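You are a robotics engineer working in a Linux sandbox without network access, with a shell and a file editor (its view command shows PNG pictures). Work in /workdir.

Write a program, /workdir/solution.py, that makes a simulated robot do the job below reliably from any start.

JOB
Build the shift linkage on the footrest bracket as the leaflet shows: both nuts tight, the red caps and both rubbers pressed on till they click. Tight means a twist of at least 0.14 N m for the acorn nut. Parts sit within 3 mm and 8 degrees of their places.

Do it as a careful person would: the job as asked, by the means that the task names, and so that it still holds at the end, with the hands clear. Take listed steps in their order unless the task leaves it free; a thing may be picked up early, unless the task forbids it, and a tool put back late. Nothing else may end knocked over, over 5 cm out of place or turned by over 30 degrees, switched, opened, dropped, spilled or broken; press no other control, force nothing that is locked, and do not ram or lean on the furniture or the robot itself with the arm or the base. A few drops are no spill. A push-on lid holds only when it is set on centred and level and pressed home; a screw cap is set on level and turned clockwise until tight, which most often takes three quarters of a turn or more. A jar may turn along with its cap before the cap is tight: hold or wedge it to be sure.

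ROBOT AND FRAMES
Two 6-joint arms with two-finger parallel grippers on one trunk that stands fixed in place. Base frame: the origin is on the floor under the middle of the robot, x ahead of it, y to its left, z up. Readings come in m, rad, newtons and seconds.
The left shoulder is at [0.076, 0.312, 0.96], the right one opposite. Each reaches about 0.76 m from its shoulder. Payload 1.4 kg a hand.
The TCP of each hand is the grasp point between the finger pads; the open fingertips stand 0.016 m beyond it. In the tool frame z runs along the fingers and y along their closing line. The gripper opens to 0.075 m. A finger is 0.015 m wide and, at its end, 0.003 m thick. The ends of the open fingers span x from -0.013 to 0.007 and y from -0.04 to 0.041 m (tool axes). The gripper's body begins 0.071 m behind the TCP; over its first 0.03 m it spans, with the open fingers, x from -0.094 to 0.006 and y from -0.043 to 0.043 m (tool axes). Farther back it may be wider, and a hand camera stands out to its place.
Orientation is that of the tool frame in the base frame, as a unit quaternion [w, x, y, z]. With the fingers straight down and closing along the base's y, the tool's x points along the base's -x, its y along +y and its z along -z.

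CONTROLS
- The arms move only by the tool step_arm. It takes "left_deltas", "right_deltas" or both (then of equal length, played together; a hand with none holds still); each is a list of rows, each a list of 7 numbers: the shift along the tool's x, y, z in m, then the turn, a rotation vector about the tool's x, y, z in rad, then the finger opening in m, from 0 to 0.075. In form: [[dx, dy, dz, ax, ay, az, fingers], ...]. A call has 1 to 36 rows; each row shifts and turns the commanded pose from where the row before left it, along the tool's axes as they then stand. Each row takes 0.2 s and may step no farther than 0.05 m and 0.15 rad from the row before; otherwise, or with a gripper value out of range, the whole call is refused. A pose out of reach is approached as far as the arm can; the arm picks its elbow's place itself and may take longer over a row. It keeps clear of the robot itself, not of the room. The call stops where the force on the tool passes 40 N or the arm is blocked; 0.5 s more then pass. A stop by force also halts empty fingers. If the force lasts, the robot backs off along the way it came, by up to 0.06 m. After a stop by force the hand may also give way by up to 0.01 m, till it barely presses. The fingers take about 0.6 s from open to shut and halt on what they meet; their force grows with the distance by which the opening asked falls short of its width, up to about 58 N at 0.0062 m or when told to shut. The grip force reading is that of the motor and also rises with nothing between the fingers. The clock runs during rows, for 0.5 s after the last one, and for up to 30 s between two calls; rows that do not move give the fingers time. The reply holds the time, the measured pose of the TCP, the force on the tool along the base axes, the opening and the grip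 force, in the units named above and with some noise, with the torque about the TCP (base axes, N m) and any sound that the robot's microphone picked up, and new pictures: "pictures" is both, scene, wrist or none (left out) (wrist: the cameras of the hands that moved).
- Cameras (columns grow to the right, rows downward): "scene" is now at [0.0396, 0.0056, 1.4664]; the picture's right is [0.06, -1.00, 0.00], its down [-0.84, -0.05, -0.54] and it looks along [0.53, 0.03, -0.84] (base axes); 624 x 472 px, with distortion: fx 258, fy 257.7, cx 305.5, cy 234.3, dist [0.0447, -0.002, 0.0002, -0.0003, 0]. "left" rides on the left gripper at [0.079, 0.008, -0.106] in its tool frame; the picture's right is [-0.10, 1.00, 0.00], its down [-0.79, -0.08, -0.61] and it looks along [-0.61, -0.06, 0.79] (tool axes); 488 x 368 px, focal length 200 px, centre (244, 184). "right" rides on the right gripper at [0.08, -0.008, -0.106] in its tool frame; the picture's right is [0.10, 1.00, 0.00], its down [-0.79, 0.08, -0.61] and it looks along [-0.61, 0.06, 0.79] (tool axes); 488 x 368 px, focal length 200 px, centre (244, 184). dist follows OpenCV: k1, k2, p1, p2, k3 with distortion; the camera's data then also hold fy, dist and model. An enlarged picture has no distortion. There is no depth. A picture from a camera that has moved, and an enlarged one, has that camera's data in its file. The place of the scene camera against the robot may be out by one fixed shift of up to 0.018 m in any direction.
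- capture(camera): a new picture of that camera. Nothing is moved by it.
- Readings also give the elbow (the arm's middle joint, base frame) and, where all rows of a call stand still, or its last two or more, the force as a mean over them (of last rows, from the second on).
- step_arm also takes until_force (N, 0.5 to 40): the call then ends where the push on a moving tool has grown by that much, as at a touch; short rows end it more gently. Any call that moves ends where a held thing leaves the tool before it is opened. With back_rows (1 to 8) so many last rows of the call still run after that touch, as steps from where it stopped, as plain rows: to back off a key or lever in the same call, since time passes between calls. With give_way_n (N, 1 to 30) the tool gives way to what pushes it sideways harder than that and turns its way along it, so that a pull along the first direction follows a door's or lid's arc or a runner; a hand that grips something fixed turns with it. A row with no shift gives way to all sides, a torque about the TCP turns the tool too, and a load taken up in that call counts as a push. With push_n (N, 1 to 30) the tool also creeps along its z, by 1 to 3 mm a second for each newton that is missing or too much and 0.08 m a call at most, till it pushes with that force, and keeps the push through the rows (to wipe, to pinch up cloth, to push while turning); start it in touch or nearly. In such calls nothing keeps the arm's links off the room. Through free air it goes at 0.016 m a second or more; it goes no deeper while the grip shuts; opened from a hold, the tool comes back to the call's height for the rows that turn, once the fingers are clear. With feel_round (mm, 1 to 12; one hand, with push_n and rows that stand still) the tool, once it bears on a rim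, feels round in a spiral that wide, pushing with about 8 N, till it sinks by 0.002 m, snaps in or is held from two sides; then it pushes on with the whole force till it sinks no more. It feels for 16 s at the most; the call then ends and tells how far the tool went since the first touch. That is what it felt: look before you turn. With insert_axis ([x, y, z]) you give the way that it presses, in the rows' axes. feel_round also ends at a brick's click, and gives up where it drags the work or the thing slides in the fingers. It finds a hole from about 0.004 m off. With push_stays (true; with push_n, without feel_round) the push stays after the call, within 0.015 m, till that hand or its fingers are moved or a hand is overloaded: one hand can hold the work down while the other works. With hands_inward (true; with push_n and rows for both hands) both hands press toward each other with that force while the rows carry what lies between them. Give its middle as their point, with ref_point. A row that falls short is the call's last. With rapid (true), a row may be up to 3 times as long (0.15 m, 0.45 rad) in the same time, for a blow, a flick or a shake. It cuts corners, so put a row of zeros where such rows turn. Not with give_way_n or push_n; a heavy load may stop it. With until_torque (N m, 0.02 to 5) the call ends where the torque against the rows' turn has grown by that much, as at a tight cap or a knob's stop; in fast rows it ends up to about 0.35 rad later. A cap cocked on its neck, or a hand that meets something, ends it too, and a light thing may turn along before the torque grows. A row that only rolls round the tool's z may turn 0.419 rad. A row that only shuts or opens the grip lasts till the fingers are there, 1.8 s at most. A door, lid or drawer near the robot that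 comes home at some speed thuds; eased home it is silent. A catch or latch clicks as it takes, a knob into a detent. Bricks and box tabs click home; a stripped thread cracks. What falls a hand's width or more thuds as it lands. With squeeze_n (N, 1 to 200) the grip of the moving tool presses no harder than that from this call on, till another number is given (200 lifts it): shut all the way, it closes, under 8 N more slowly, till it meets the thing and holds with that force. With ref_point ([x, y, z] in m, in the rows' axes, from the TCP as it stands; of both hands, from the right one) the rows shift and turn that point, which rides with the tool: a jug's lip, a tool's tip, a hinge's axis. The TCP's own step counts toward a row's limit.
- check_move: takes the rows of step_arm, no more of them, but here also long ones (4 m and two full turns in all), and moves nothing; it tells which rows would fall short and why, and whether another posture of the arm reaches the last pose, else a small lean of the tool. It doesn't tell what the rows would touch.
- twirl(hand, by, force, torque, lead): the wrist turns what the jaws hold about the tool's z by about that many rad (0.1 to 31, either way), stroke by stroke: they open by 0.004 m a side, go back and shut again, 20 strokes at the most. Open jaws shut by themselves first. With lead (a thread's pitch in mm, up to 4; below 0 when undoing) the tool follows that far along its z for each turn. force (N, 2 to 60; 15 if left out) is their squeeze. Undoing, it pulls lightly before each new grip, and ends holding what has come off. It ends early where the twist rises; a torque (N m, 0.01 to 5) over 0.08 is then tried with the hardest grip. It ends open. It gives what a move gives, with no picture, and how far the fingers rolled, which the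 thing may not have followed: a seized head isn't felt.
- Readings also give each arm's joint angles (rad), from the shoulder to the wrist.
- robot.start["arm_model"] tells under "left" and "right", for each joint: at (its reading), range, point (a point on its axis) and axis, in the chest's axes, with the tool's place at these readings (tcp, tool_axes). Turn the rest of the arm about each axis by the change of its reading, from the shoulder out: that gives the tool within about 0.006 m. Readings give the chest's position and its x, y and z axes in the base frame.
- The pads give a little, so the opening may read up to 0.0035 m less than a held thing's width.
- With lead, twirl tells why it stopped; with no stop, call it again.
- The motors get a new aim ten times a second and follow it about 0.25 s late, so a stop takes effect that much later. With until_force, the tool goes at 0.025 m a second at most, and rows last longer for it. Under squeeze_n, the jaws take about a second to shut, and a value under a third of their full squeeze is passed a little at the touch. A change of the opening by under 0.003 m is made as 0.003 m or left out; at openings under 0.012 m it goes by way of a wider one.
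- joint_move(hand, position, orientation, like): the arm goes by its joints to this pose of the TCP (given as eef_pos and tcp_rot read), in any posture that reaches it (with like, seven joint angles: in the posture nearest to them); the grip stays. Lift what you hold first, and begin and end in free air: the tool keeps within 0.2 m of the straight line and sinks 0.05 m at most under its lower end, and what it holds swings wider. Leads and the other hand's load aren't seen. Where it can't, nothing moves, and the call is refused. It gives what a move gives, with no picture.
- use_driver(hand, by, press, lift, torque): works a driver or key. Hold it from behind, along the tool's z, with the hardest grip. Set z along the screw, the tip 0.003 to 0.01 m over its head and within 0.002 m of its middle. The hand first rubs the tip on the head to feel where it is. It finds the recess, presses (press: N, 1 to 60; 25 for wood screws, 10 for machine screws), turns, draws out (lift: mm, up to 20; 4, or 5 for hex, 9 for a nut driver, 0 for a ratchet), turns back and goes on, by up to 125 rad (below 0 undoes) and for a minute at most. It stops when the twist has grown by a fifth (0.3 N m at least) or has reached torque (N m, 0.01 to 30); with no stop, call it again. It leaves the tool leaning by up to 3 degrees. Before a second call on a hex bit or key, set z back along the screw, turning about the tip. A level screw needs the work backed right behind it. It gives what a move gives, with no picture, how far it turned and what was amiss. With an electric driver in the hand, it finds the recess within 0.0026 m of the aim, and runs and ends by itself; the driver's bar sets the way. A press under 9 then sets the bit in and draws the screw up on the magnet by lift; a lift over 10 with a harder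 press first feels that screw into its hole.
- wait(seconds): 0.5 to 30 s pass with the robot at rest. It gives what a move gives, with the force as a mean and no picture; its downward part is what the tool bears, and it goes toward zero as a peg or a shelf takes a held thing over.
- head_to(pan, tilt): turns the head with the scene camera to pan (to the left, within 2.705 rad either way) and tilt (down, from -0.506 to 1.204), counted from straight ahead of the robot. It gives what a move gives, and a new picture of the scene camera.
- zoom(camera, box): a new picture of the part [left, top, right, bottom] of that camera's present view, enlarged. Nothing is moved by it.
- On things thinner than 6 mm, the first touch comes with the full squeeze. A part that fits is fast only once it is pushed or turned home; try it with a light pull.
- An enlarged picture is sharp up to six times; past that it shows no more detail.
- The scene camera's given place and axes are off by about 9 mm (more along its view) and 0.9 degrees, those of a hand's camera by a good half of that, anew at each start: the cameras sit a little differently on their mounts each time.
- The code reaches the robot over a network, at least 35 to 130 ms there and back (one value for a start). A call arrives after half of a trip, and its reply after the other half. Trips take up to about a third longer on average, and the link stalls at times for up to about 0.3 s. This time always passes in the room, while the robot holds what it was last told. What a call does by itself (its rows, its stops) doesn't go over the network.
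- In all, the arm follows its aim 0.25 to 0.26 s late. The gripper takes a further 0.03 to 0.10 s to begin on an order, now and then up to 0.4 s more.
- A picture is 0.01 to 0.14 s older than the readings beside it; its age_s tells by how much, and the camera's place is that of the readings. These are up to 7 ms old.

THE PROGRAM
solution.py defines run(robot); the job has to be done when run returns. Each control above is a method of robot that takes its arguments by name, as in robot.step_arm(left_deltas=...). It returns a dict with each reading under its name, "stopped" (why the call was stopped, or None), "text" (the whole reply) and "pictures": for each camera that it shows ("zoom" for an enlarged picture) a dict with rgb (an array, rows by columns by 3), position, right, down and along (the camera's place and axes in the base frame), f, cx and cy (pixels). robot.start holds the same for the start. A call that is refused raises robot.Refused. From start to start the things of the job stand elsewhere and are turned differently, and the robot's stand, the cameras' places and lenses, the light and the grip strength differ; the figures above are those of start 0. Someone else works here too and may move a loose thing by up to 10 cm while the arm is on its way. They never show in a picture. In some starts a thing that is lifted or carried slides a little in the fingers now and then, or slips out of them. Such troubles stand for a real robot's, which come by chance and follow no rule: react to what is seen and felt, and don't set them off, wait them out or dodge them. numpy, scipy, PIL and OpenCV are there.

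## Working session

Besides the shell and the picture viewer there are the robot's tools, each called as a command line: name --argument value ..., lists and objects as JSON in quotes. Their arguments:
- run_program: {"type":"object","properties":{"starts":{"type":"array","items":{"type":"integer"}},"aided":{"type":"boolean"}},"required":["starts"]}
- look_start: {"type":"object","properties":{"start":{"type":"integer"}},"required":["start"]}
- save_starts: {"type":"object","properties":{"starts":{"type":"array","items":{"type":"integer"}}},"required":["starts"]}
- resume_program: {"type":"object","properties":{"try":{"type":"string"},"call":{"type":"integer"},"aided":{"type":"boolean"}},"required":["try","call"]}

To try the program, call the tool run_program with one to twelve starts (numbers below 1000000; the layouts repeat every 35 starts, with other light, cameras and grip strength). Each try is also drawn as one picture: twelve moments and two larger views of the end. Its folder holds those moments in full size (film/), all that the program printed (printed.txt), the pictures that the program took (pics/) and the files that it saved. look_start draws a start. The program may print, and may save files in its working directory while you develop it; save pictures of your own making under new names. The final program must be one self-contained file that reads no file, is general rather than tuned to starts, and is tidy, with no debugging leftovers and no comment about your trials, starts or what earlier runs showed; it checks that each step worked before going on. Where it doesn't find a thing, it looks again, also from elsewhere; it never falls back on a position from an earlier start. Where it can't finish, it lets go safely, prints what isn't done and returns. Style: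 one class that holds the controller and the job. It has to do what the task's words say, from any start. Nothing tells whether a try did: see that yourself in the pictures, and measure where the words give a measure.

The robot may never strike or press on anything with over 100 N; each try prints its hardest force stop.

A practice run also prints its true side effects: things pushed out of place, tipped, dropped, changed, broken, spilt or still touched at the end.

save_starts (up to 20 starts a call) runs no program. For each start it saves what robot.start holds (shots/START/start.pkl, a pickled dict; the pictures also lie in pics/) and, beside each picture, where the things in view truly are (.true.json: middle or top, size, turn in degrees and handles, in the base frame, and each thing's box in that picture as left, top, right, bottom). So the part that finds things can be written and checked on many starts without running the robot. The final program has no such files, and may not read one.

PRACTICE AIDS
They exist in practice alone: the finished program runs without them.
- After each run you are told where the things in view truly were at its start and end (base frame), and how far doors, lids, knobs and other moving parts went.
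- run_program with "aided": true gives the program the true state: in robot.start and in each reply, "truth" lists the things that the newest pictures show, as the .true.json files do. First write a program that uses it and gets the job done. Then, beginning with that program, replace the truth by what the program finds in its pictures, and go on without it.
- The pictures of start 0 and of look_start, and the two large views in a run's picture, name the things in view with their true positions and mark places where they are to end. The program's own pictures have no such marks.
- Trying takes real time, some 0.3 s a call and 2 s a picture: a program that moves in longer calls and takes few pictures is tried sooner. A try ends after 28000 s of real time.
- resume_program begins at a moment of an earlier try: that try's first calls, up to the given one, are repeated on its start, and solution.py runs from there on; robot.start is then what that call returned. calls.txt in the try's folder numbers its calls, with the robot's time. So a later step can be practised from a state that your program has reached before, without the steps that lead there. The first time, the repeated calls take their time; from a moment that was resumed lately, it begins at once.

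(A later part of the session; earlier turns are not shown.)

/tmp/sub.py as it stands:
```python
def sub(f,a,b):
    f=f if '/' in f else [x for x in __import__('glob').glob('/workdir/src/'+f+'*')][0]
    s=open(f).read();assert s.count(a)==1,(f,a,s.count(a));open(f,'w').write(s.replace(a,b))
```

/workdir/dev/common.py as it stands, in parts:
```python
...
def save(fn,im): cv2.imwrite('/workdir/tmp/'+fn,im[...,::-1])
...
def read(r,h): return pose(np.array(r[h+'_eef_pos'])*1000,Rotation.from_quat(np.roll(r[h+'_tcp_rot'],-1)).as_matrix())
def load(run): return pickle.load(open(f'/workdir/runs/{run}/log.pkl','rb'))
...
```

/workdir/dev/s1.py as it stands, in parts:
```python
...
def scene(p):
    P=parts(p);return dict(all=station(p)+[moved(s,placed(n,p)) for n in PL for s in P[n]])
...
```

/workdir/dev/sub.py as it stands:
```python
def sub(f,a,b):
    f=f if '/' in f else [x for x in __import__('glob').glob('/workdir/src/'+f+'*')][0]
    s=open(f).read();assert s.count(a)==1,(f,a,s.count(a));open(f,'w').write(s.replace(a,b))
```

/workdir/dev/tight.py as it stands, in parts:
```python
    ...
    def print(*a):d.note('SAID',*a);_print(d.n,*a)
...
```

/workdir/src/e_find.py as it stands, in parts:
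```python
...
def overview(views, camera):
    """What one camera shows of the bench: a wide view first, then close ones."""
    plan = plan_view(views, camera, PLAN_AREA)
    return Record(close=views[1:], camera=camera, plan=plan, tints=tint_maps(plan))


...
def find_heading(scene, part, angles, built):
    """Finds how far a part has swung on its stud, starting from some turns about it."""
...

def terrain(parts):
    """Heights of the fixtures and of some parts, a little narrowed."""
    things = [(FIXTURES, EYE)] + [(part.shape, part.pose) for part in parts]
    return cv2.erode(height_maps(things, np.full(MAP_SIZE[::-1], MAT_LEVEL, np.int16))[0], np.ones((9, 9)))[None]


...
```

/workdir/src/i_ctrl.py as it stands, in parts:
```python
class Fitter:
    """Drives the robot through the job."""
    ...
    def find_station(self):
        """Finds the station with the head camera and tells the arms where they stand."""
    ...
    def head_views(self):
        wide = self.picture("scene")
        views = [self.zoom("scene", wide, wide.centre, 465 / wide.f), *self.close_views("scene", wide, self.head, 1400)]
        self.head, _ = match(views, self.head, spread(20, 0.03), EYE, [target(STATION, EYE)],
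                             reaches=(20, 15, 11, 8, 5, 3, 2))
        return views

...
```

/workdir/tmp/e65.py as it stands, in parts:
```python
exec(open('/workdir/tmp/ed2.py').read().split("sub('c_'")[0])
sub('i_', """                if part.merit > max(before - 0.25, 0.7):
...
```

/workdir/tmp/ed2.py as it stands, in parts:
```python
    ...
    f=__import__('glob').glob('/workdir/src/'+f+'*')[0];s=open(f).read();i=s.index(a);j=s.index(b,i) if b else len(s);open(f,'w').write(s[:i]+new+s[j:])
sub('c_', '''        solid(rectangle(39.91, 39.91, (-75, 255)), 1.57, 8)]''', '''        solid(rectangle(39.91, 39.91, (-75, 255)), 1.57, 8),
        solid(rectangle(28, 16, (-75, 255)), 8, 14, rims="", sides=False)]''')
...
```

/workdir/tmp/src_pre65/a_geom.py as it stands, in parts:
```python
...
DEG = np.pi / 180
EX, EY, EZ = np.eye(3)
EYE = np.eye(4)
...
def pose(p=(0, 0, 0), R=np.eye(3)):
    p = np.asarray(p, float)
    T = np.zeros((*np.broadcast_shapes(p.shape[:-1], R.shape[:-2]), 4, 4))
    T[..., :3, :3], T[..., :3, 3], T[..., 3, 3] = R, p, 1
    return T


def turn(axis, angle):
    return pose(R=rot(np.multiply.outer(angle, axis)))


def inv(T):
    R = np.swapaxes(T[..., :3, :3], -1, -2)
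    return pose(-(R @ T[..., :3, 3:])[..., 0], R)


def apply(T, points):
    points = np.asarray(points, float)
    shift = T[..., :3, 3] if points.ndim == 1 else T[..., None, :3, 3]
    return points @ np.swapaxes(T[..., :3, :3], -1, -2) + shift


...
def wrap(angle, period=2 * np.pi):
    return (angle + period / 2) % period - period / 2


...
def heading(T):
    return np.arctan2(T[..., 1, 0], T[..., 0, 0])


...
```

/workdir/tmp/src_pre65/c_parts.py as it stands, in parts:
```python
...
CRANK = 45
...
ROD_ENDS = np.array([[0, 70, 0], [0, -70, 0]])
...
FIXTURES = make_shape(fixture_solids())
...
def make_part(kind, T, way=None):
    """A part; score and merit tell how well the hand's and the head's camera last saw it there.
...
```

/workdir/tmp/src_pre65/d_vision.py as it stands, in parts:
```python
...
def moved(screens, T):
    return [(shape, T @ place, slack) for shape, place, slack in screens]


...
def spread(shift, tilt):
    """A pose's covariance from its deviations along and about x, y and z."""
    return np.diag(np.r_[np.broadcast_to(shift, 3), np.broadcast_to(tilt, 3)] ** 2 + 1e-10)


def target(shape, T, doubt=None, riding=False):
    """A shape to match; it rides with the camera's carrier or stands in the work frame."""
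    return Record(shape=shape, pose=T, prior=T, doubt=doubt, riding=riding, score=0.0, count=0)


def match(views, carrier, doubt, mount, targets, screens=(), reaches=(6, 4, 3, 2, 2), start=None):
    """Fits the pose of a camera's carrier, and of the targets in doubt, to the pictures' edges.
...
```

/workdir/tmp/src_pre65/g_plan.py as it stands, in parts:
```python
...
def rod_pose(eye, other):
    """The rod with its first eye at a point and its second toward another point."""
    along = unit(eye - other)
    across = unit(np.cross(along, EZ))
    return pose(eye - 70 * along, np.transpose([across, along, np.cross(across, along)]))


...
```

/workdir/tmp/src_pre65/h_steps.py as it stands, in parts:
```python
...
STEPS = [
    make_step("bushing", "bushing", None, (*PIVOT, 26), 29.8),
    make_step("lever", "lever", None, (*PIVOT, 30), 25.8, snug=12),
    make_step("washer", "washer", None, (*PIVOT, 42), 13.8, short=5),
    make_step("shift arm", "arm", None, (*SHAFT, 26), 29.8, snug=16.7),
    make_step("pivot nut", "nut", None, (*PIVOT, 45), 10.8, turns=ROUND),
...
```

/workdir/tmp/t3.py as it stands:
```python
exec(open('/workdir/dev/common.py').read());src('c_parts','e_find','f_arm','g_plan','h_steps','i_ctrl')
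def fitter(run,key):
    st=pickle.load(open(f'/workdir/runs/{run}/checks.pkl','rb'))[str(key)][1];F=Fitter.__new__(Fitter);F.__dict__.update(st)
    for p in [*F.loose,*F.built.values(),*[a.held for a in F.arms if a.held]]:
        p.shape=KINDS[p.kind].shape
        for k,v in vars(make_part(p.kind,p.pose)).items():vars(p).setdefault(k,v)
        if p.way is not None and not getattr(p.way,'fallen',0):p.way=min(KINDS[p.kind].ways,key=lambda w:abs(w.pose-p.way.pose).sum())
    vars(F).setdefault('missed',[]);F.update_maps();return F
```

run_program --starts '[92,55,58,59,62,98]' --aided false

```text
start 92: the program ran to its end; ended at 1795 s after 1647 calls; force stops 0; side effects: none; picture: runs/057_start92/film.png
truly, at the start (base frame, m): pivot bushing middle [0.44, 0.22, 0.752], turned -90.0 degrees; shift lever middle [0.562, 0.271, 0.768], turned -105.0 degrees; thrust washer middle [0.44, 0.285, 0.759], turned -90.0 degrees; shift arm middle [0.468, -0.147, 0.76], turned 69.0 degrees; shift rod middle [0.635, 0.02, 0.764], turned -90.0 degrees; acorn nut middle [0.585, -0.285, 0.753], turned -18.0 degrees; rod retaining cap middle [0.668, 0.211, 0.751], turned -52.0 degrees; rod retaining cap middle [0.51, -0.313, 0.747], turned 26.0 degrees; small toe rubber middle [0.563, -0.157, 0.754], turned 66.0 degrees; large foot peg rubber middle [0.6, -0.235, 0.787], turned -90.0 degrees; footrest bracket middle [0.515, 0.03, 0.797], turned -90.0 degrees; washer rest middle [0.44, 0.285, 0.751], turned -90.0 degrees; lock spring middle [0.487, -0.51, 0.756], turned -90.0 degrees; blue job tray middle [0.54, 0.03, 0.746], turned -90.0 degrees; adjuster nut middle [0.486, -0.43, 0.752], turned -90.0 degrees; release parts board middle [0.523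, -0.5, 0.75], turned -90.0 degrees
truly, at the end (base frame, m): shift lever middle [0.525, 0.059, 0.798], turned -90.0 degrees; thrust washer middle [0.51, 0.07, 0.787], turned 149.0 degrees; shift arm middle [0.491, -0.07, 0.786], turned -89.0 degrees; shift rod middle [0.465, -0.001, 0.79], turned -90.0 degrees; acorn nut middle [0.51, 0.07, 0.798], turned 142.0 degrees; acorn nut middle [0.51, -0.07, 0.798], turned 22.0 degrees; rod retaining cap middle [0.465, 0.069, 0.802], turned -36.0 degrees; rod retaining cap middle [0.465, -0.071, 0.801], turned -123.0 degrees; small toe rubber middle [0.585, 0.04, 0.806], turned 165.0 degrees; large foot peg rubber middle [0.535, 0.13, 0.814], turned -33.0 degrees; lock spring middle [0.487, -0.51, 0.756], turned -90.0 degrees; adjuster nut middle [0.486, -0.43, 0.752], turned -90.0 degrees; washer rest middle [0.44, 0.285, 0.751], turned -90.0 degrees; release parts board middle [0.523, -0.5, 0.75], turned -90.0 degrees; inner release ramp middle [0.547, -0.456, 0.752], turned 65.0 degrees; outer release ramp middle [0.543, -0.555, 0.752], turned -90.0 degrees
The shift linkage is built.

start 55: the program ran to its end; ended at 2263 s after 2300 calls; force stops 0; side effects: none; picture: runs/057_start55/film.png
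truly, at the start (base frame, m): pivot bushing middle [0.433, 0.378, 0.748], turned 49.0 degrees; shift lever middle [0.593, 0.295, 0.768], turned 146.0 degrees; thrust washer middle [0.44, 0.285, 0.759], turned -90.0 degrees; shift arm middle [0.529, -0.205, 0.76], turned 165.0 degrees; shift rod middle [0.635, 0.02, 0.764], turned -90.0 degrees; acorn nut middle [0.479, 0.201, 0.753], turned -172.0 degrees; acorn nut middle [0.408, -0.343, 0.749], turned -115.0 degrees; rod retaining cap middle [0.64, 0.2, 0.751], turned -90.0 degrees; rod retaining cap middle [0.65, -0.269, 0.751], turned -87.0 degrees; small toe rubber middle [0.431, -0.167, 0.754], turned -11.0 degrees; large foot peg rubber middle [0.426, -0.213, 0.787], turned -177.0 degrees; lock spring middle [0.487, -0.51, 0.756], turned -90.0 degrees; adjuster nut middle [0.486, -0.43, 0.752], turned -90.0 degrees; washer rest middle [0.44, 0.285, 0.751], turned -90.0 degrees; release parts board middle [0.523, -0.5, 0.75], turned -90.0 degrees; inner release ramp middle [0.547, -0.456, 0.752], turned 65.0 degrees
truly, at the end (base frame, m): shift lever middle [0.526, 0.06, 0.798], turned -86.0 degrees; thrust washer middle [0.511, 0.07, 0.787], turned 127.0 degrees; shift arm middle [0.492, -0.071, 0.786], turned -87.0 degrees; shift rod middle [0.459, -0.002, 0.79], turned -84.0 degrees; acorn nut middle [0.511, 0.07, 0.798], turned -172.0 degrees; acorn nut middle [0.511, -0.07, 0.798], turned -33.0 degrees; rod retaining cap middle [0.466, 0.067, 0.801], turned -75.0 degrees; rod retaining cap middle [0.466, -0.072, 0.801], turned -76.0 degrees; small toe rubber middle [0.587, 0.044, 0.806], turned 164.0 degrees; large foot peg rubber middle [0.536, 0.13, 0.814], turned -119.0 degrees; lock spring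 middle [0.487, -0.51, 0.756], turned -90.0 degrees; adjuster nut middle [0.486, -0.43, 0.752], turned -90.0 degrees; washer rest middle [0.44, 0.285, 0.751], turned -90.0 degrees; release parts board middle [0.523, -0.5, 0.75], turned -90.0 degrees; outer release ramp middle [0.543, -0.555, 0.752], turned -90.0 degrees; inner release ramp middle [0.547, -0.456, 0.752], turned 65.0 degrees
rod: an eye of the rod has missed its pin
rod: an eye of the rod has missed its pin
rod: an eye of the rod has missed its pin
lever's cap: no click was heard
The shift linkage is built.

start 58: the program ran to its end; ended at 1981 s after 1789 calls; force stops 0; side effects: none; picture: runs/057_start58/film.png
truly, at the start (base frame, m): pivot bushing middle [0.44, 0.22, 0.752], turned -90.0 degrees; shift lever middle [0.587, 0.25, 0.768], turned -165.0 degrees; thrust washer middle [0.44, 0.285, 0.759], turned -90.0 degrees; shift arm middle [0.428, -0.188, 0.76], turned 92.0 degrees; shift rod middle [0.635, 0.02, 0.764], turned -90.0 degrees; acorn nut middle [0.5, 0.22, 0.753], turned -90.0 degrees; acorn nut middle [0.446, -0.269, 0.753], turned 160.0 degrees; rod retaining cap middle [0.668, 0.3, 0.751], turned 52.0 degrees; rod retaining cap middle [0.622, -0.278, 0.751], turned 63.0 degrees; small toe rubber middle [0.623, -0.183, 0.754], turned -168.0 degrees; large foot peg rubber middle [0.479, -0.349, 0.756], turned -56.0 degrees; washer rest middle [0.44, 0.285, 0.751], turned -90.0 degrees; adjuster nut middle [0.486, -0.43, 0.752], turned -90.0 degrees; footrest bracket middle [0.515, 0.03, 0.797], turned -90.0 degrees; inner release ramp middle [0.547, -0.456, 0.752], turned 65.0 degrees; lock spring middle [0.487, -0.51, 0.756], turned -90.0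 degrees
truly, at the end (base frame, m): shift lever middle [0.525, 0.06, 0.798], turned -88.0 degrees; thrust washer middle [0.51, 0.07, 0.787], turned 67.0 degrees; shift arm middle [0.492, -0.071, 0.786], turned -88.0 degrees; shift rod middle [0.465, -0.002, 0.79], turned -90.0 degrees; acorn nut middle [0.51, 0.07, 0.798], turned -72.0 degrees; acorn nut middle [0.51, -0.07, 0.798], turned 142.0 degrees; rod retaining cap middle [0.465, 0.068, 0.802], turned 45.0 degrees; rod retaining cap middle [0.465, -0.071, 0.801], turned 111.0 degrees; small toe rubber middle [0.586, 0.043, 0.806], turned -147.0 degrees; large foot peg rubber middle [0.535, 0.13, 0.814], turned -1.0 degrees; lock spring middle [0.487, -0.51, 0.756], turned -90.0 degrees; adjuster nut middle [0.486, -0.43, 0.752], turned -90.0 degrees; washer rest middle [0.44, 0.285, 0.751], turned -90.0 degrees; release parts board middle [0.523, -0.5, 0.75], turned -90.0 degrees; outer release ramp middle [0.543, -0.555, 0.752], turned -90.0 degrees; inner release ramp middle [0.547, -0.456, 0.752], turned 65.0 degrees
The shift linkage is built.

start 59: the program ran to its end; ended at 1693 s after 1503 calls; force stops 0; side effects: none; picture: runs/057_start59/film.png
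truly, at the start (base frame, m): pivot bushing middle [0.362, 0.183, 0.752], turned -163.0 degrees; shift lever middle [0.534, 0.209, 0.768], turned 161.0 degrees; thrust washer middle [0.39, 0.235, 0.759], turned -90.0 degrees; shift arm middle [0.365, -0.231, 0.76], turned 4.0 degrees; shift rod middle [0.585, -0.03, 0.764], turned -90.0 degrees; acorn nut middle [0.45, 0.17, 0.753], turned -90.0 degrees; acorn nut middle [0.532, -0.3, 0.753], turned -20.0 degrees; rod retaining cap middle [0.609, 0.259, 0.751], turned 55.0 degrees; rod retaining cap middle [0.613, -0.34, 0.751], turned 33.0 degrees; small toe rubber middle [0.556, -0.249, 0.754], turned 127.0 degrees; large foot peg rubber middle [0.468, -0.393, 0.756], turned -51.0 degrees; washer rest middle [0.39, 0.235, 0.751], turned -90.0 degrees; footrest bracket middle [0.465, -0.02, 0.797], turned -90.0 degrees; blue job tray middle [0.49, -0.02, 0.746], turned -90.0 degrees; adjuster nut middle [0.436, -0.48, 0.752], turned -90.0 degrees; rod rest middle [0.585, -0.03, 0.752], turned -90.0 degrees
truly, at the end (base frame, m): shift lever middle [0.475, 0.01, 0.798], turned -90.0 degrees; thrust washer middle [0.46, 0.021, 0.787], turned -85.0 degrees; shift arm middle [0.442, -0.119, 0.786], turned -91.0 degrees; shift rod middle [0.415, -0.049, 0.79], turned -90.0 degrees; acorn nut middle [0.46, 0.021, 0.798], turned -128.0 degrees; acorn nut middle [0.46, -0.119, 0.798], turned -113.0 degrees; rod retaining cap middle [0.415, 0.021, 0.802], turned 55.0 degrees; rod retaining cap middle [0.415, -0.118, 0.801], turned -72.0 degrees; small toe rubber middle [0.535, -0.01, 0.806], turned 179.0 degrees; large foot peg rubber middle [0.485, 0.081, 0.814], turned -51.0 degrees; adjuster nut middle [0.436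, -0.48, 0.752], turned -90.0 degrees; lock spring middle [0.437, -0.56, 0.756], turned -90.0 degrees; release parts board middle [0.473, -0.55, 0.75], turned -90.0 degrees; inner release ramp middle [0.497, -0.506, 0.752], turned 65.0 degrees; outer release ramp middle [0.493, -0.605, 0.752], turned -90.0 degrees; washer rest middle [0.39, 0.235, 0.751], turned -90.0 degrees
shift arm's cap: the fingers did not shut on the cap
The shift linkage is built.

start 62: the program ran to its end; ended at 1492 s after 1373 calls; force stops 0; side effects: none; picture: runs/057_start62/film.png
truly, at the start (base frame, m): pivot bushing middle [0.29, 0.32, 0.752], turned -90.0 degrees; shift lever middle [0.402, 0.422, 0.768], turned -68.0 degrees; thrust washer middle [0.29, 0.385, 0.759], turned -90.0 degrees; shift arm middle [0.285, -0.075, 0.76], turned -61.0 degrees; shift rod middle [0.485, 0.12, 0.764], turned -90.0 degrees; acorn nut middle [0.35, 0.32, 0.753], turned -90.0 degrees; acorn nut middle [0.341, -0.214, 0.749], turned -107.0 degrees; rod retaining cap middle [0.523, 0.38, 0.751], turned 9.0 degrees; rod retaining cap middle [0.283, -0.238, 0.747], turned -86.0 degrees; small toe rubber middle [0.447, -0.044, 0.754], turned -161.0 degrees; large foot peg rubber middle [0.388, -0.15, 0.76], turned -2.0 degrees; footrest bracket middle [0.365, 0.13, 0.797], turned -90.0 degrees; blue job tray middle [0.39, 0.13, 0.746], turned -90.0 degrees; adjuster nut middle [0.336, -0.33, 0.752], turned -90.0 degrees; washer rest middle [0.29, 0.385, 0.751], turned -90.0 degrees; inner release ramp middle [0.397, -0.356, 0.752], turned 65.0 degrees
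truly, at the end (base frame, m): shift lever middle [0.375, 0.161, 0.798], turned -90.0 degrees; thrust washer middle [0.36, 0.171, 0.787], turned 166.0 degrees; shift arm middle [0.342, 0.031, 0.786], turned -91.0 degrees; shift rod middle [0.315, 0.101, 0.79], turned -90.0 degrees; acorn nut middle [0.36, 0.17, 0.798], turned -158.0 degrees; acorn nut middle [0.36, 0.03, 0.798], turned -40.0 degrees; rod retaining cap middle [0.315, 0.171, 0.802], turned -98.0 degrees; rod retaining cap middle [0.315, 0.031, 0.801], turned 155.0 degrees; small toe rubber middle [0.435, 0.141, 0.806], turned 180.0 degrees; large foot peg rubber middle [0.385, 0.23, 0.814], turned 180.0 degrees; lock spring middle [0.337, -0.41, 0.756], turned -90.0 degrees; washer rest middle [0.29, 0.385, 0.751], turned -90.0 degrees; outer release ramp middle [0.393, -0.455, 0.752], turned -90.0 degrees; release parts board middle [0.373, -0.4, 0.75], turned -90.0 degrees; adjuster nut middle [0.336, -0.33, 0.752], turned -90.0 degrees; inner release ramp middle [0.397, -0.356, 0.752], turned 65.0 degrees
bushing: the bushing is not where it was seen
The shift linkage is built.

start 98: the program ran to its end; ended at 1671 s after 1433 calls; force stops 0; side effects: none; picture: runs/057_start98/film.png
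truly, at the start (base frame, m): pivot bushing middle [0.29, 0.32, 0.752], turned -90.0 degrees; shift lever middle [0.397, 0.42, 0.768], turned 111.0 degrees; thrust washer middle [0.29, 0.385, 0.759], turned -90.0 degrees; shift arm middle [0.288, -0.089, 0.76], turned -96.0 degrees; shift rod middle [0.485, 0.12, 0.764], turned -90.0 degrees; acorn nut middle [0.419, 0.297, 0.753], turned 108.0 degrees; acorn nut middle [0.358, -0.22, 0.749], turned 104.0 degrees; rod retaining cap middle [0.519, 0.308, 0.751], turned -42.0 degrees; rod retaining cap middle [0.487, -0.211, 0.747], turned 172.0 degrees; small toe rubber middle [0.52, -0.045, 0.754], turned -171.0 degrees; large foot peg rubber middle [0.489, -0.126, 0.76], turned 95.0 degrees; lock spring middle [0.337, -0.41, 0.756], turned -90.0 degrees; adjuster nut middle [0.336, -0.33, 0.752], turned -90.0 degrees; outer release ramp middle [0.393, -0.455, 0.752], turned -90.0 degrees; release parts board middle [0.373, -0.4, 0.75], turned -90.0 degrees; inner release ramp middle [0.397, -0.356, 0.752], turned 65.0 degrees
truly, at the end (base frame, m): shift lever middle [0.375, 0.16, 0.798], turned -88.0 degrees; thrust washer middle [0.36, 0.17, 0.787], turned 149.0 degrees; shift arm middle [0.342, 0.029, 0.786], turned -88.0 degrees; shift rod middle [0.315, 0.098, 0.79], turned -90.0 degrees; acorn nut middle [0.36, 0.17, 0.798], turned 20.0 degrees; acorn nut middle [0.36, 0.03, 0.798], turned 171.0 degrees; rod retaining cap middle [0.315, 0.168, 0.802], turned 19.0 degrees; rod retaining cap middle [0.315, 0.028, 0.801], turned -52.0 degrees; small toe rubber middle [0.436, 0.142, 0.806], turned 170.0 degrees; large foot peg rubber middle [0.385, 0.23, 0.814], turned 16.0 degrees; lock spring middle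 [0.337, -0.41, 0.756], turned -90.0 degrees; washer rest middle [0.29, 0.385, 0.751], turned -90.0 degrees; outer release ramp middle [0.393, -0.455, 0.752], turned -90.0 degrees; release parts board middle [0.373, -0.4, 0.75], turned -90.0 degrees; adjuster nut middle [0.336, -0.33, 0.752], turned -90.0 degrees; inner release ramp middle [0.397, -0.356, 0.752], turned 65.0 degrees
The shift linkage is built.
```

```bash
cd /workdir; ls runs/057_start55 runs/057_start55/film; ls runs/057_start55/pics | wc -l; cat runs/057_start55/printed.txt; head -5 runs/057_start55/calls.txt; free -m
```

```text
runs/057_start55:
calls.txt
film
film.png
pics
printed.txt
solution.py

runs/057_start55/film:
00_0s.png
01_71s.png
02_149s.png
03_282s.png
04_507s.png
05_700s.png
06_1056s.png
07_1355s.png
08_1677s.png
09_1860s.png
10_2035s.png
11_2263s.png
2436
rod: an eye of the rod has missed its pin
rod: an eye of the rod has missed its pin
rod: an eye of the rod has missed its pin
lever's cap: no click was heard
The shift linkage is built.
1 1.6 s step_arm
2 3.1 s step_arm
3 4.3 s head_to
4 4.3 s zoom
5 5.4 s capture
               total        used        free      shared  buff/cache   available
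Mem:            3984         317        3714          13         152        3667
Swap:              0           0           0
```

View /workdir/runs/057_start55/film.png

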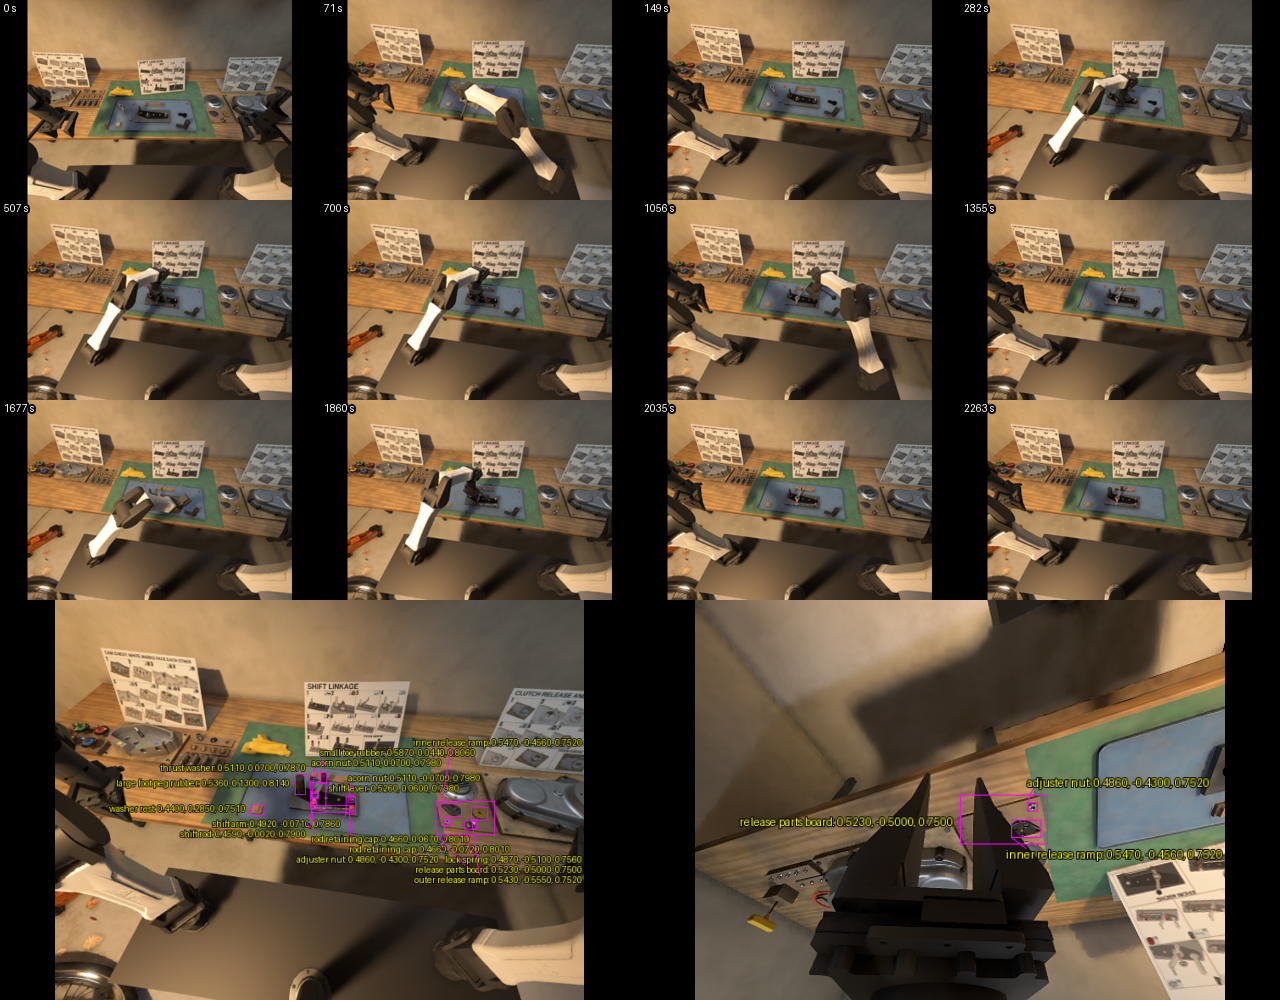

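```bash
cd /workdir; for d in runs/057_*; do echo $d $(ls -lt --time-style=+%H:%M $d/pics | sed -n '2p;$p' | awk '{print $6}') $(stat -c %y $d/printed.txt | cut -c12-16); done; ls runs/057_start55/pics | grep png | tail -14; ls runs/057_start55/pics | grep png | grep scene | tail -24 | tr '\n' ' '; grep -n "def head_views" -A16 src/i_ctrl.py; grep -n "def close_views" -A14 src/i_ctrl.py; grep -n "def picture" -A14 src/i_ctrl.py; grep -n "def lever_error" -A4 src/i_ctrl.py; grep -n "def find_station" -A26 src/i_ctrl.py; grep -n "^ROD_ENDS\|^HEADING_DOUBT\|^CRANK\|^EYE_\|^def rod_pose" -A2 src/*.py; cat $(ls runs/057_start55/pics/*zoom*.json | tail -1)
```

```text
runs/057_start55 00:00 00:00 10:55
runs/057_start58 00:00 00:00 10:37
runs/057_start59 00:00 00:00 10:23
runs/057_start62 00:00 00:00 10:16
runs/057_start92 00:00 00:00 10:25
runs/057_start98 00:00 00:00 10:22
897_right.png
898_zoom.png
909_right.png
910_zoom.png
925_right.png
926_zoom.png
942_right.png
943_zoom.png
955_right.png
956_zoom.png
973_right.png
974_zoom.png
986_right.png
987_zoom.png
000_scene.png 003_scene.png 005_scene.png 013_scene.png 059_scene.png 1019_scene.png 1046_scene.png 1258_scene.png 1398_scene.png 141_scene.png 1544_scene.png 1763_scene.png 1771_scene.png 185_scene.png 1952_scene.png 2097_scene.png 2255_scene.png 285_scene.png 355_scene.png 441_scene.png 682_scene.png 155:    def head_views(self):
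156-        wide = self.picture("scene")
157-        views = [self.zoom("scene", wide, wide.centre, 465 / wide.f), *self.close_views("scene", wide, self.head, 1400)]
158-        self.head, _ = match(views, self.head, spread(20, 0.03), EYE, [target(STATION, EYE)],
159-                             reaches=(20, 15, 11, 8, 5, 3, 2))
160-        return views
161-
162-    def survey(self):
163-        """Finds the loose parts with the head camera, first where they were last seen."""
164-        for arm in self.arms:
165-            self.park(arm)
166-        scene = overview(self.head_views(), self.head)
167-        self.clutter, self.first_scene = clutter_map(scene), self.first_scene or scene
168-        if "lever" in self.built:
169-            find_heading(scene, self.built["lever"], np.arange(0, 360, 3) * DEG, self.built.values())
170-        if "shift arm" in self.built and "rod" not in self.built:
171-            find_heading(scene, self.built["shift arm"], np.arange(-6, 7, 1.5) * DEG, self.built.values())
151:    def close_views(self, name, wide, camera, focal_length):
152-        return [self.zoom(name, wide, project(wide, apply(inv(camera), spot)), focal_length / wide.f)
153-                for spot in product((-70, 130), (-290, 0, 290), (0,))]
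154-
155-    def head_views(self):
156-        wide = self.picture("scene")
157-        views = [self.zoom("scene", wide, wide.centre, 465 / wide.f), *self.close_views("scene", wide, self.head, 1400)]
158-        self.head, _ = match(views, self.head, spread(20, 0.03), EYE, [target(STATION, EYE)],
159-                             reaches=(20, 15, 11, 8, 5, 3, 2))
160-        return views
161-
162-    def survey(self):
163-        """Finds the loose parts with the head camera, first where they were last seen."""
164-        for arm in self.arms:
165-            self.park(arm)
40:    def picture(self, camera):
41-        return make_view(self.call("capture", camera=camera)["pictures"][camera])
42-
43-    def zoom(self, camera, view, pixel, factor):
44-        half = view.size / 2 / factor
45-        middle = np.clip(pixel, half, view.size - half)
46-        return make_view(self.call("zoom", camera=camera, box=[*map(float, middle - half), *map(float, middle + half)])
47-                         ["pictures"]["zoom"])
48-
49-    # ------------------------------------------------------------ moving
50-
51-    def follow(self, arm, path, **options):
52-        """Plays a path of joint readings as steps of the tool; returns why it was stopped, or None."""
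53-        if not np.isfinite(path).all():
54-            raise RuntimeError(f"the {arm.hand} arm cannot reach that far")
543:    def lever_error(self):
544-        """The turn that would set the lever parallel to the shift arm, so that the rod fits on their pins."""
545-        return wrap(heading(self.built["shift arm"].pose) - heading(self.built["lever"].pose))
546-
547-    def straighten_lever(self):
132:    def find_station(self):
133-        """Finds the station with the head camera and tells the arms where they stand."""
134-        for arm in self.arms:
135-            self.follow(arm, np.array([arm.q, arm.parked]))
136-        for pan in (0.15, -0.25, 0.55):
137-            wide = make_view(self.call("head_to", pan=pan, tilt=0.98)["pictures"]["scene"])
138-            view = self.zoom("scene", wide, wide.centre, 465 / wide.f)
139-            station = target(STATION, EYE)
140-            guesses = [inv(view.pose) @ turn(EZ, pan - 0.15) @ pose([x, y, 744]) @ turn(EZ, yaw + 0.15 - pan)
141-                       for x, y, yaw in product((400, 480, 560), (-80, 20, 120, 220), (-0.06, 0, 0.06))]
142-            self.head, _ = find_carrier([view], inv(guesses[16]), spread(200, 0.3), EYE, [station], (), guesses, 45, 2)
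143-            if station.score > 0.3:
144-                self.head_views()
145-                work = view.pose @ inv(self.head)
146-                for arm in self.arms:
147-                    arm.base = pose(self.head[:3, 3]) @ turn(EZ, -heading(work)) @ pose(-view.pose[:3, 3])
148-                return
149-        raise RuntimeError("the bracket is not in sight")
150-
151-    def close_views(self, name, wide, camera, focal_length):
152-        return [self.zoom(name, wide, project(wide, apply(inv(camera), spot)), focal_length / wide.f)
153-                for spot in product((-70, 130), (-290, 0, 290), (0,))]
154-
155-    def head_views(self):
156-        wide = self.picture("scene")
157-        views = [self.zoom("scene", wide, wide.centre, 465 / wide.f), *self.close_views("scene", wide, self.head, 1400)]
158-        self.head, _ = match(views, self.head, spread(20, 0.03), EYE, [target(STATION, EYE)],
src/c_parts.py:4:CRANK = 45
src/c_parts.py-5-TOE = (75, -30)
src/c_parts.py:6:ROD_ENDS = np.array([[0, 70, 0], [0, -70, 0]])
src/c_parts.py-7-TRAY = (-125, 175, -330, 330)
src/c_parts.py-8-MAT_LEVEL, RIM_HEIGHT = -4, 8
--
src/g_plan.py:200:def rod_pose(eye, other):
src/g_plan.py-201-    """The rod with its first eye at a point and its second toward another point."""
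src/g_plan.py-202-    along = unit(eye - other)
--
src/h_steps.py:44:HEADING_DOUBT = spread((1, 1, 0.01), (0.0001, 0.0001, 0.03))
src/h_steps.py-45-LEVER_ASTRAY = spread(0, (0, 0, 0.1))
src/h_steps.py-46-
{"position": [0.4619, -0.1645, 0.8902], "right": [-0.9066, 0.4211, 0.0242], "down": [0.2685, 0.5316, 0.8034], "along": [0.3255, 0.7349, -0.595], "f": 520.7, "cx": 261.0, "cy": 229.7, "age_s": 0.09}
```

```bash
cd /workdir; cp -r src tmp/src_057; cat > tmp/e66.py <<'EOF'
exec(open('/workdir/tmp/ed2.py').read().split("sub('c_'")[0])
sub('e_', '''def terrain(parts):
''', '''def rod_skew(scene, rod, built):
    """The angle between the placed rod and the bracket; with both eyes on their pins there is none."""
    screens = [(FIXTURES, EYE, 0.15)] + [(part.shape, part.pose, 0.15) for part in built if part is not rod]
    swings = [pose(end) @ turn(EZ, angle) @ pose(-end) for end, angle in product(ROD_ENDS, (-0.14, -0.1, 0.1, 0.14))]
    fits = [target(rod.shape, rod.pose @ swing, spread(1.5, 0.015)) for swing in [EYE, *swings]]
    for fit in fits:
        match(scene.close, scene.camera, spread(0, 0), EYE, [fit], moved(screens, inv(scene.camera)), (6, 4, 3, 2))
    best = best_of(fits)
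    return abs(wrap(heading(best.pose), np.pi)) if best.score > fits[0].score + 0.1 else 0


def terrain(parts):
''')
EOF
python3 tmp/e66.py; cat > tmp/q40.py <<'EOF'
import sys,glob,json,re,time,numpy as np
from PIL import Image
for f in sorted(glob.glob('/workdir/src/*.py')):exec(open(f).read())
_b=best_of
def pic(f):
    d=json.load(open(f[:-3]+'json'));d['rgb']=np.array(Image.open(f).convert('RGB'));return d
for r in sys.argv[1:]:
    D=f'/workdir/runs/057_start{r}/pics/';P={}
    for f in glob.glob(D+'*.png'):
        n,c=f.split('/')[-1][:-4].split('_')[:2]
        if c in('scene','zoom'):P[int(n)]=(c,f)
    S=[n for n in sorted(P) if P[n][0]=='scene' and n>3 and all(n+k in P for k in range(1,8))]
    class R:
        n=3
        def nxt(s):c,f=P[s.n];s.n+=1;return {'pictures':{c:pic(f)}}
    F=Fitter.__new__(Fitter);F.arms=[];rb=R();F.call=lambda *a,**k:rb.nxt();F.find_station()
    for n in S[-6:-2]:
        rb.n=n;t0=time.time();sc=overview(F.head_views(),F.head)
        B={s.name:make_part(s.kind,s.seat) for s in STEPS if not s.on and s.kind in('lever','shift arm','nut','washer','arm')}
        find_heading(sc,B['lever'],np.arange(0,360,3)*DEG,B.values());find_heading(sc,B['shift arm'],np.arange(-6,7,1.5)*DEG,B.values())
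        pin=lambda p:np.r_[apply(p.pose,[-CRANK,0,0])[:2],42]
        B['rod']=rod=make_part('rod',rod_pose(pin(B['shift arm']),pin(B['lever'])));L=[]
        def best_of(f):L[:]=f;return _b(f)
        k=rod_skew(sc,rod,B.values());best_of=_b
        print(r,n,f'skew {k/DEG:.1f}',' '.join(f'{t.score:.2f}/{wrap(heading(t.pose),np.pi)/DEG:.0f}' for t in L),f'{time.time()-t0:.0f}s',flush=True)
    if r=='55':
        Image.open(P[S[-1]+3][1]).save('/workdir/tmp/end55.png')
EOF
ulimit -v 1800000; export OMP_NUM_THREADS=1; timeout -s KILL 60 python3 tmp/q40.py 55 92 58 > tmp/o1 2>&1 & timeout -s KILL 60 python3 tmp/q40.py 59 62 98 > tmp/o2 2>&1; wait; cat tmp/o1 tmp/o2
```

```text
55 1544 skew 0.0 0.29/-0 0.24/-8 0.25/-6 0.15/5 0.18/9 0.19/-8 0.22/-6 0.28/6 0.30/8 3s
55 1763 skew 0.0 0.59/-0 0.42/-8 0.45/-6 0.53/5 0.49/8 0.30/-7 0.31/-5 0.23/6 0.29/8 2s
55 1771 skew 0.0 0.59/-0 0.40/-8 0.44/-6 0.54/5 0.49/8 0.30/-7 0.34/-5 0.23/6 0.29/8 2s
55 1952 skew 0.0 0.57/-0 0.43/-8 0.42/-6 0.56/6 0.50/8 0.27/-8 0.40/-5 0.25/6 0.28/8 2s
Traceback (most recent call last):
  File "/workdir/tmp/q40.py", line 16, in <module>
    F=Fitter.__new__(Fitter);F.arms=[];rb=R();F.call=lambda *a,**k:rb.nxt();F.find_station()
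                                                                            ~~~~~~~~~~~~~~^^
  File "<string>", line 137, in find_station
  File "/workdir/tmp/q40.py", line 16, in <lambda>
    F=Fitter.__new__(Fitter);F.arms=[];rb=R();F.call=lambda *a,**k:rb.nxt();F.find_station()
                                                                   ~~~~~~^^
  File "/workdir/tmp/q40.py", line 15, in nxt
    def nxt(s):c,f=P[s.n];s.n+=1;return {'pictures':{c:pic(f)}}
                   ~^^^^^
KeyError: 3
Traceback (most recent call last):
  File "/workdir/tmp/q40.py", line 16, in <module>
    F=Fitter.__new__(Fitter);F.arms=[];rb=R();F.call=lambda *a,**k:rb.nxt();F.find_station()
                                                                            ~~~~~~~~~~~~~~^^
  File "<string>", line 137, in find_station
  File "/workdir/tmp/q40.py", line 16, in <lambda>
    F=Fitter.__new__(Fitter);F.arms=[];rb=R();F.call=lambda *a,**k:rb.nxt();F.find_station()
                                                                   ~~~~~~^^
  File "/workdir/tmp/q40.py", line 15, in nxt
    def nxt(s):c,f=P[s.n];s.n+=1;return {'pictures':{c:pic(f)}}
                   ~^^^^^
KeyError: 3
```

```bash
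cd /workdir; sed -i "s/        n=3$/        n=min(k for k in P if k>0)/; s/P\[n\]\[0\]=='scene' and n>3/P[n][0]=='scene' and n>12/" tmp/q40.py; ulimit -v 1800000; export OMP_NUM_THREADS=1; timeout -s KILL 60 python3 tmp/q40.py 92 58 > tmp/o1 2>&1 & timeout -s KILL 60 python3 tmp/q40.py 59 62 98 > tmp/o2 2>&1; wait; cat tmp/o1 tmp/o2; python3 - <<'EOF'
from PIL import Image
D='/workdir/runs/057_start55/pics/'
o=Image.new('RGB',(1248,944))
for i,n in enumerate((1766,1769,2258,2261)):o.paste(Image.open(f'{D}{n}_zoom.png').resize((624,472)),(624*(i%2),472*(i//2)))
o.save('/workdir/tmp/end55.png')
EOF
```

```text
92 1130 skew 0.0 0.68/-1 0.45/-8 0.51/-6 0.42/5 0.39/7 0.31/-7 0.34/-5 0.43/6 0.36/8 3s
92 1138 skew 0.0 0.66/-1 0.47/-8 0.51/-6 0.40/5 0.38/7 0.30/-8 0.34/-5 0.40/6 0.35/8 3s
92 1270 skew 0.0 0.64/-1 0.46/-8 0.50/-6 0.42/5 0.36/7 0.24/-8 0.31/-5 0.38/6 0.28/8 2s
92 1395 skew 0.0 0.65/0 0.39/-8 0.43/-6 0.31/6 0.29/8 0.25/-8 0.23/-6 0.36/6 0.33/8 2s
58 1147 skew 0.0 0.68/-1 0.46/-8 0.49/-6 0.39/5 0.37/8 0.29/-8 0.34/-6 0.41/5 0.39/7 2s
58 1378 skew 0.0 0.66/-1 0.44/-7 0.49/-5 0.39/6 0.38/8 0.25/-8 0.34/-6 0.40/6 0.38/8 2s
58 1492 skew 0.0 0.59/-0 0.40/-7 0.45/-5 0.34/6 0.31/8 0.27/-8 0.30/-6 0.42/6 0.39/8 2s
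58 1553 skew 0.0 0.60/-0 0.42/-7 0.45/-5 0.31/6 0.32/8 0.25/-8 0.30/-5 0.43/6 0.40/8 3s
59 1051 skew 0.0 0.60/-1 0.46/-8 0.48/-6 0.41/5 0.41/8 0.28/-8 0.33/-5 0.41/6 0.35/8 3s
59 1085 skew 0.0 0.62/-0 0.46/-8 0.49/-6 0.40/6 0.40/8 0.27/-8 0.30/-6 0.37/5 0.35/7 2s
59 1191 skew 0.0 0.56/-1 0.40/-8 0.46/-6 0.36/5 0.35/8 0.28/-8 0.34/-6 0.40/5 0.35/8 2s
59 1253 skew 0.0 0.55/-1 0.40/-8 0.44/-6 0.37/5 0.34/8 0.29/-8 0.35/-6 0.39/6 0.35/8 3s
62 931 skew 0.0 0.63/-0 0.38/-8 0.46/-5 0.39/5 0.30/8 0.29/-8 0.35/-5 0.44/6 0.39/8 2s
62 939 skew 0.0 0.63/-0 0.37/-8 0.43/-5 0.38/5 0.31/8 0.30/-8 0.36/-5 0.48/6 0.38/8 2s
62 1041 skew 0.0 0.62/-0 0.40/-8 0.45/-5 0.37/6 0.30/8 0.25/-8 0.30/-5 0.40/6 0.34/8 2s
62 1158 skew 0.0 0.60/-0 0.37/-8 0.40/-6 0.36/5 0.26/8 0.24/-8 0.28/-6 0.38/6 0.34/8 2s
98 991 skew 0.0 0.66/-0 0.37/-8 0.38/-6 0.39/5 0.33/8 0.29/-8 0.35/-5 0.46/6 0.39/9 2s
98 999 skew 0.0 0.67/-0 0.37/-8 0.37/-6 0.37/5 0.33/8 0.29/-8 0.34/-5 0.48/6 0.38/9 2s
98 1080 skew 0.0 0.63/-0 0.37/-8 0.41/-5 0.38/5 0.32/8 0.24/-8 0.28/-5 0.39/6 0.34/8 2s
98 1187 skew 0.0 0.55/-0 0.36/-8 0.35/-6 0.34/5 0.29/8 0.22/-8 0.27/-6 0.39/6 0.30/8 2s
```

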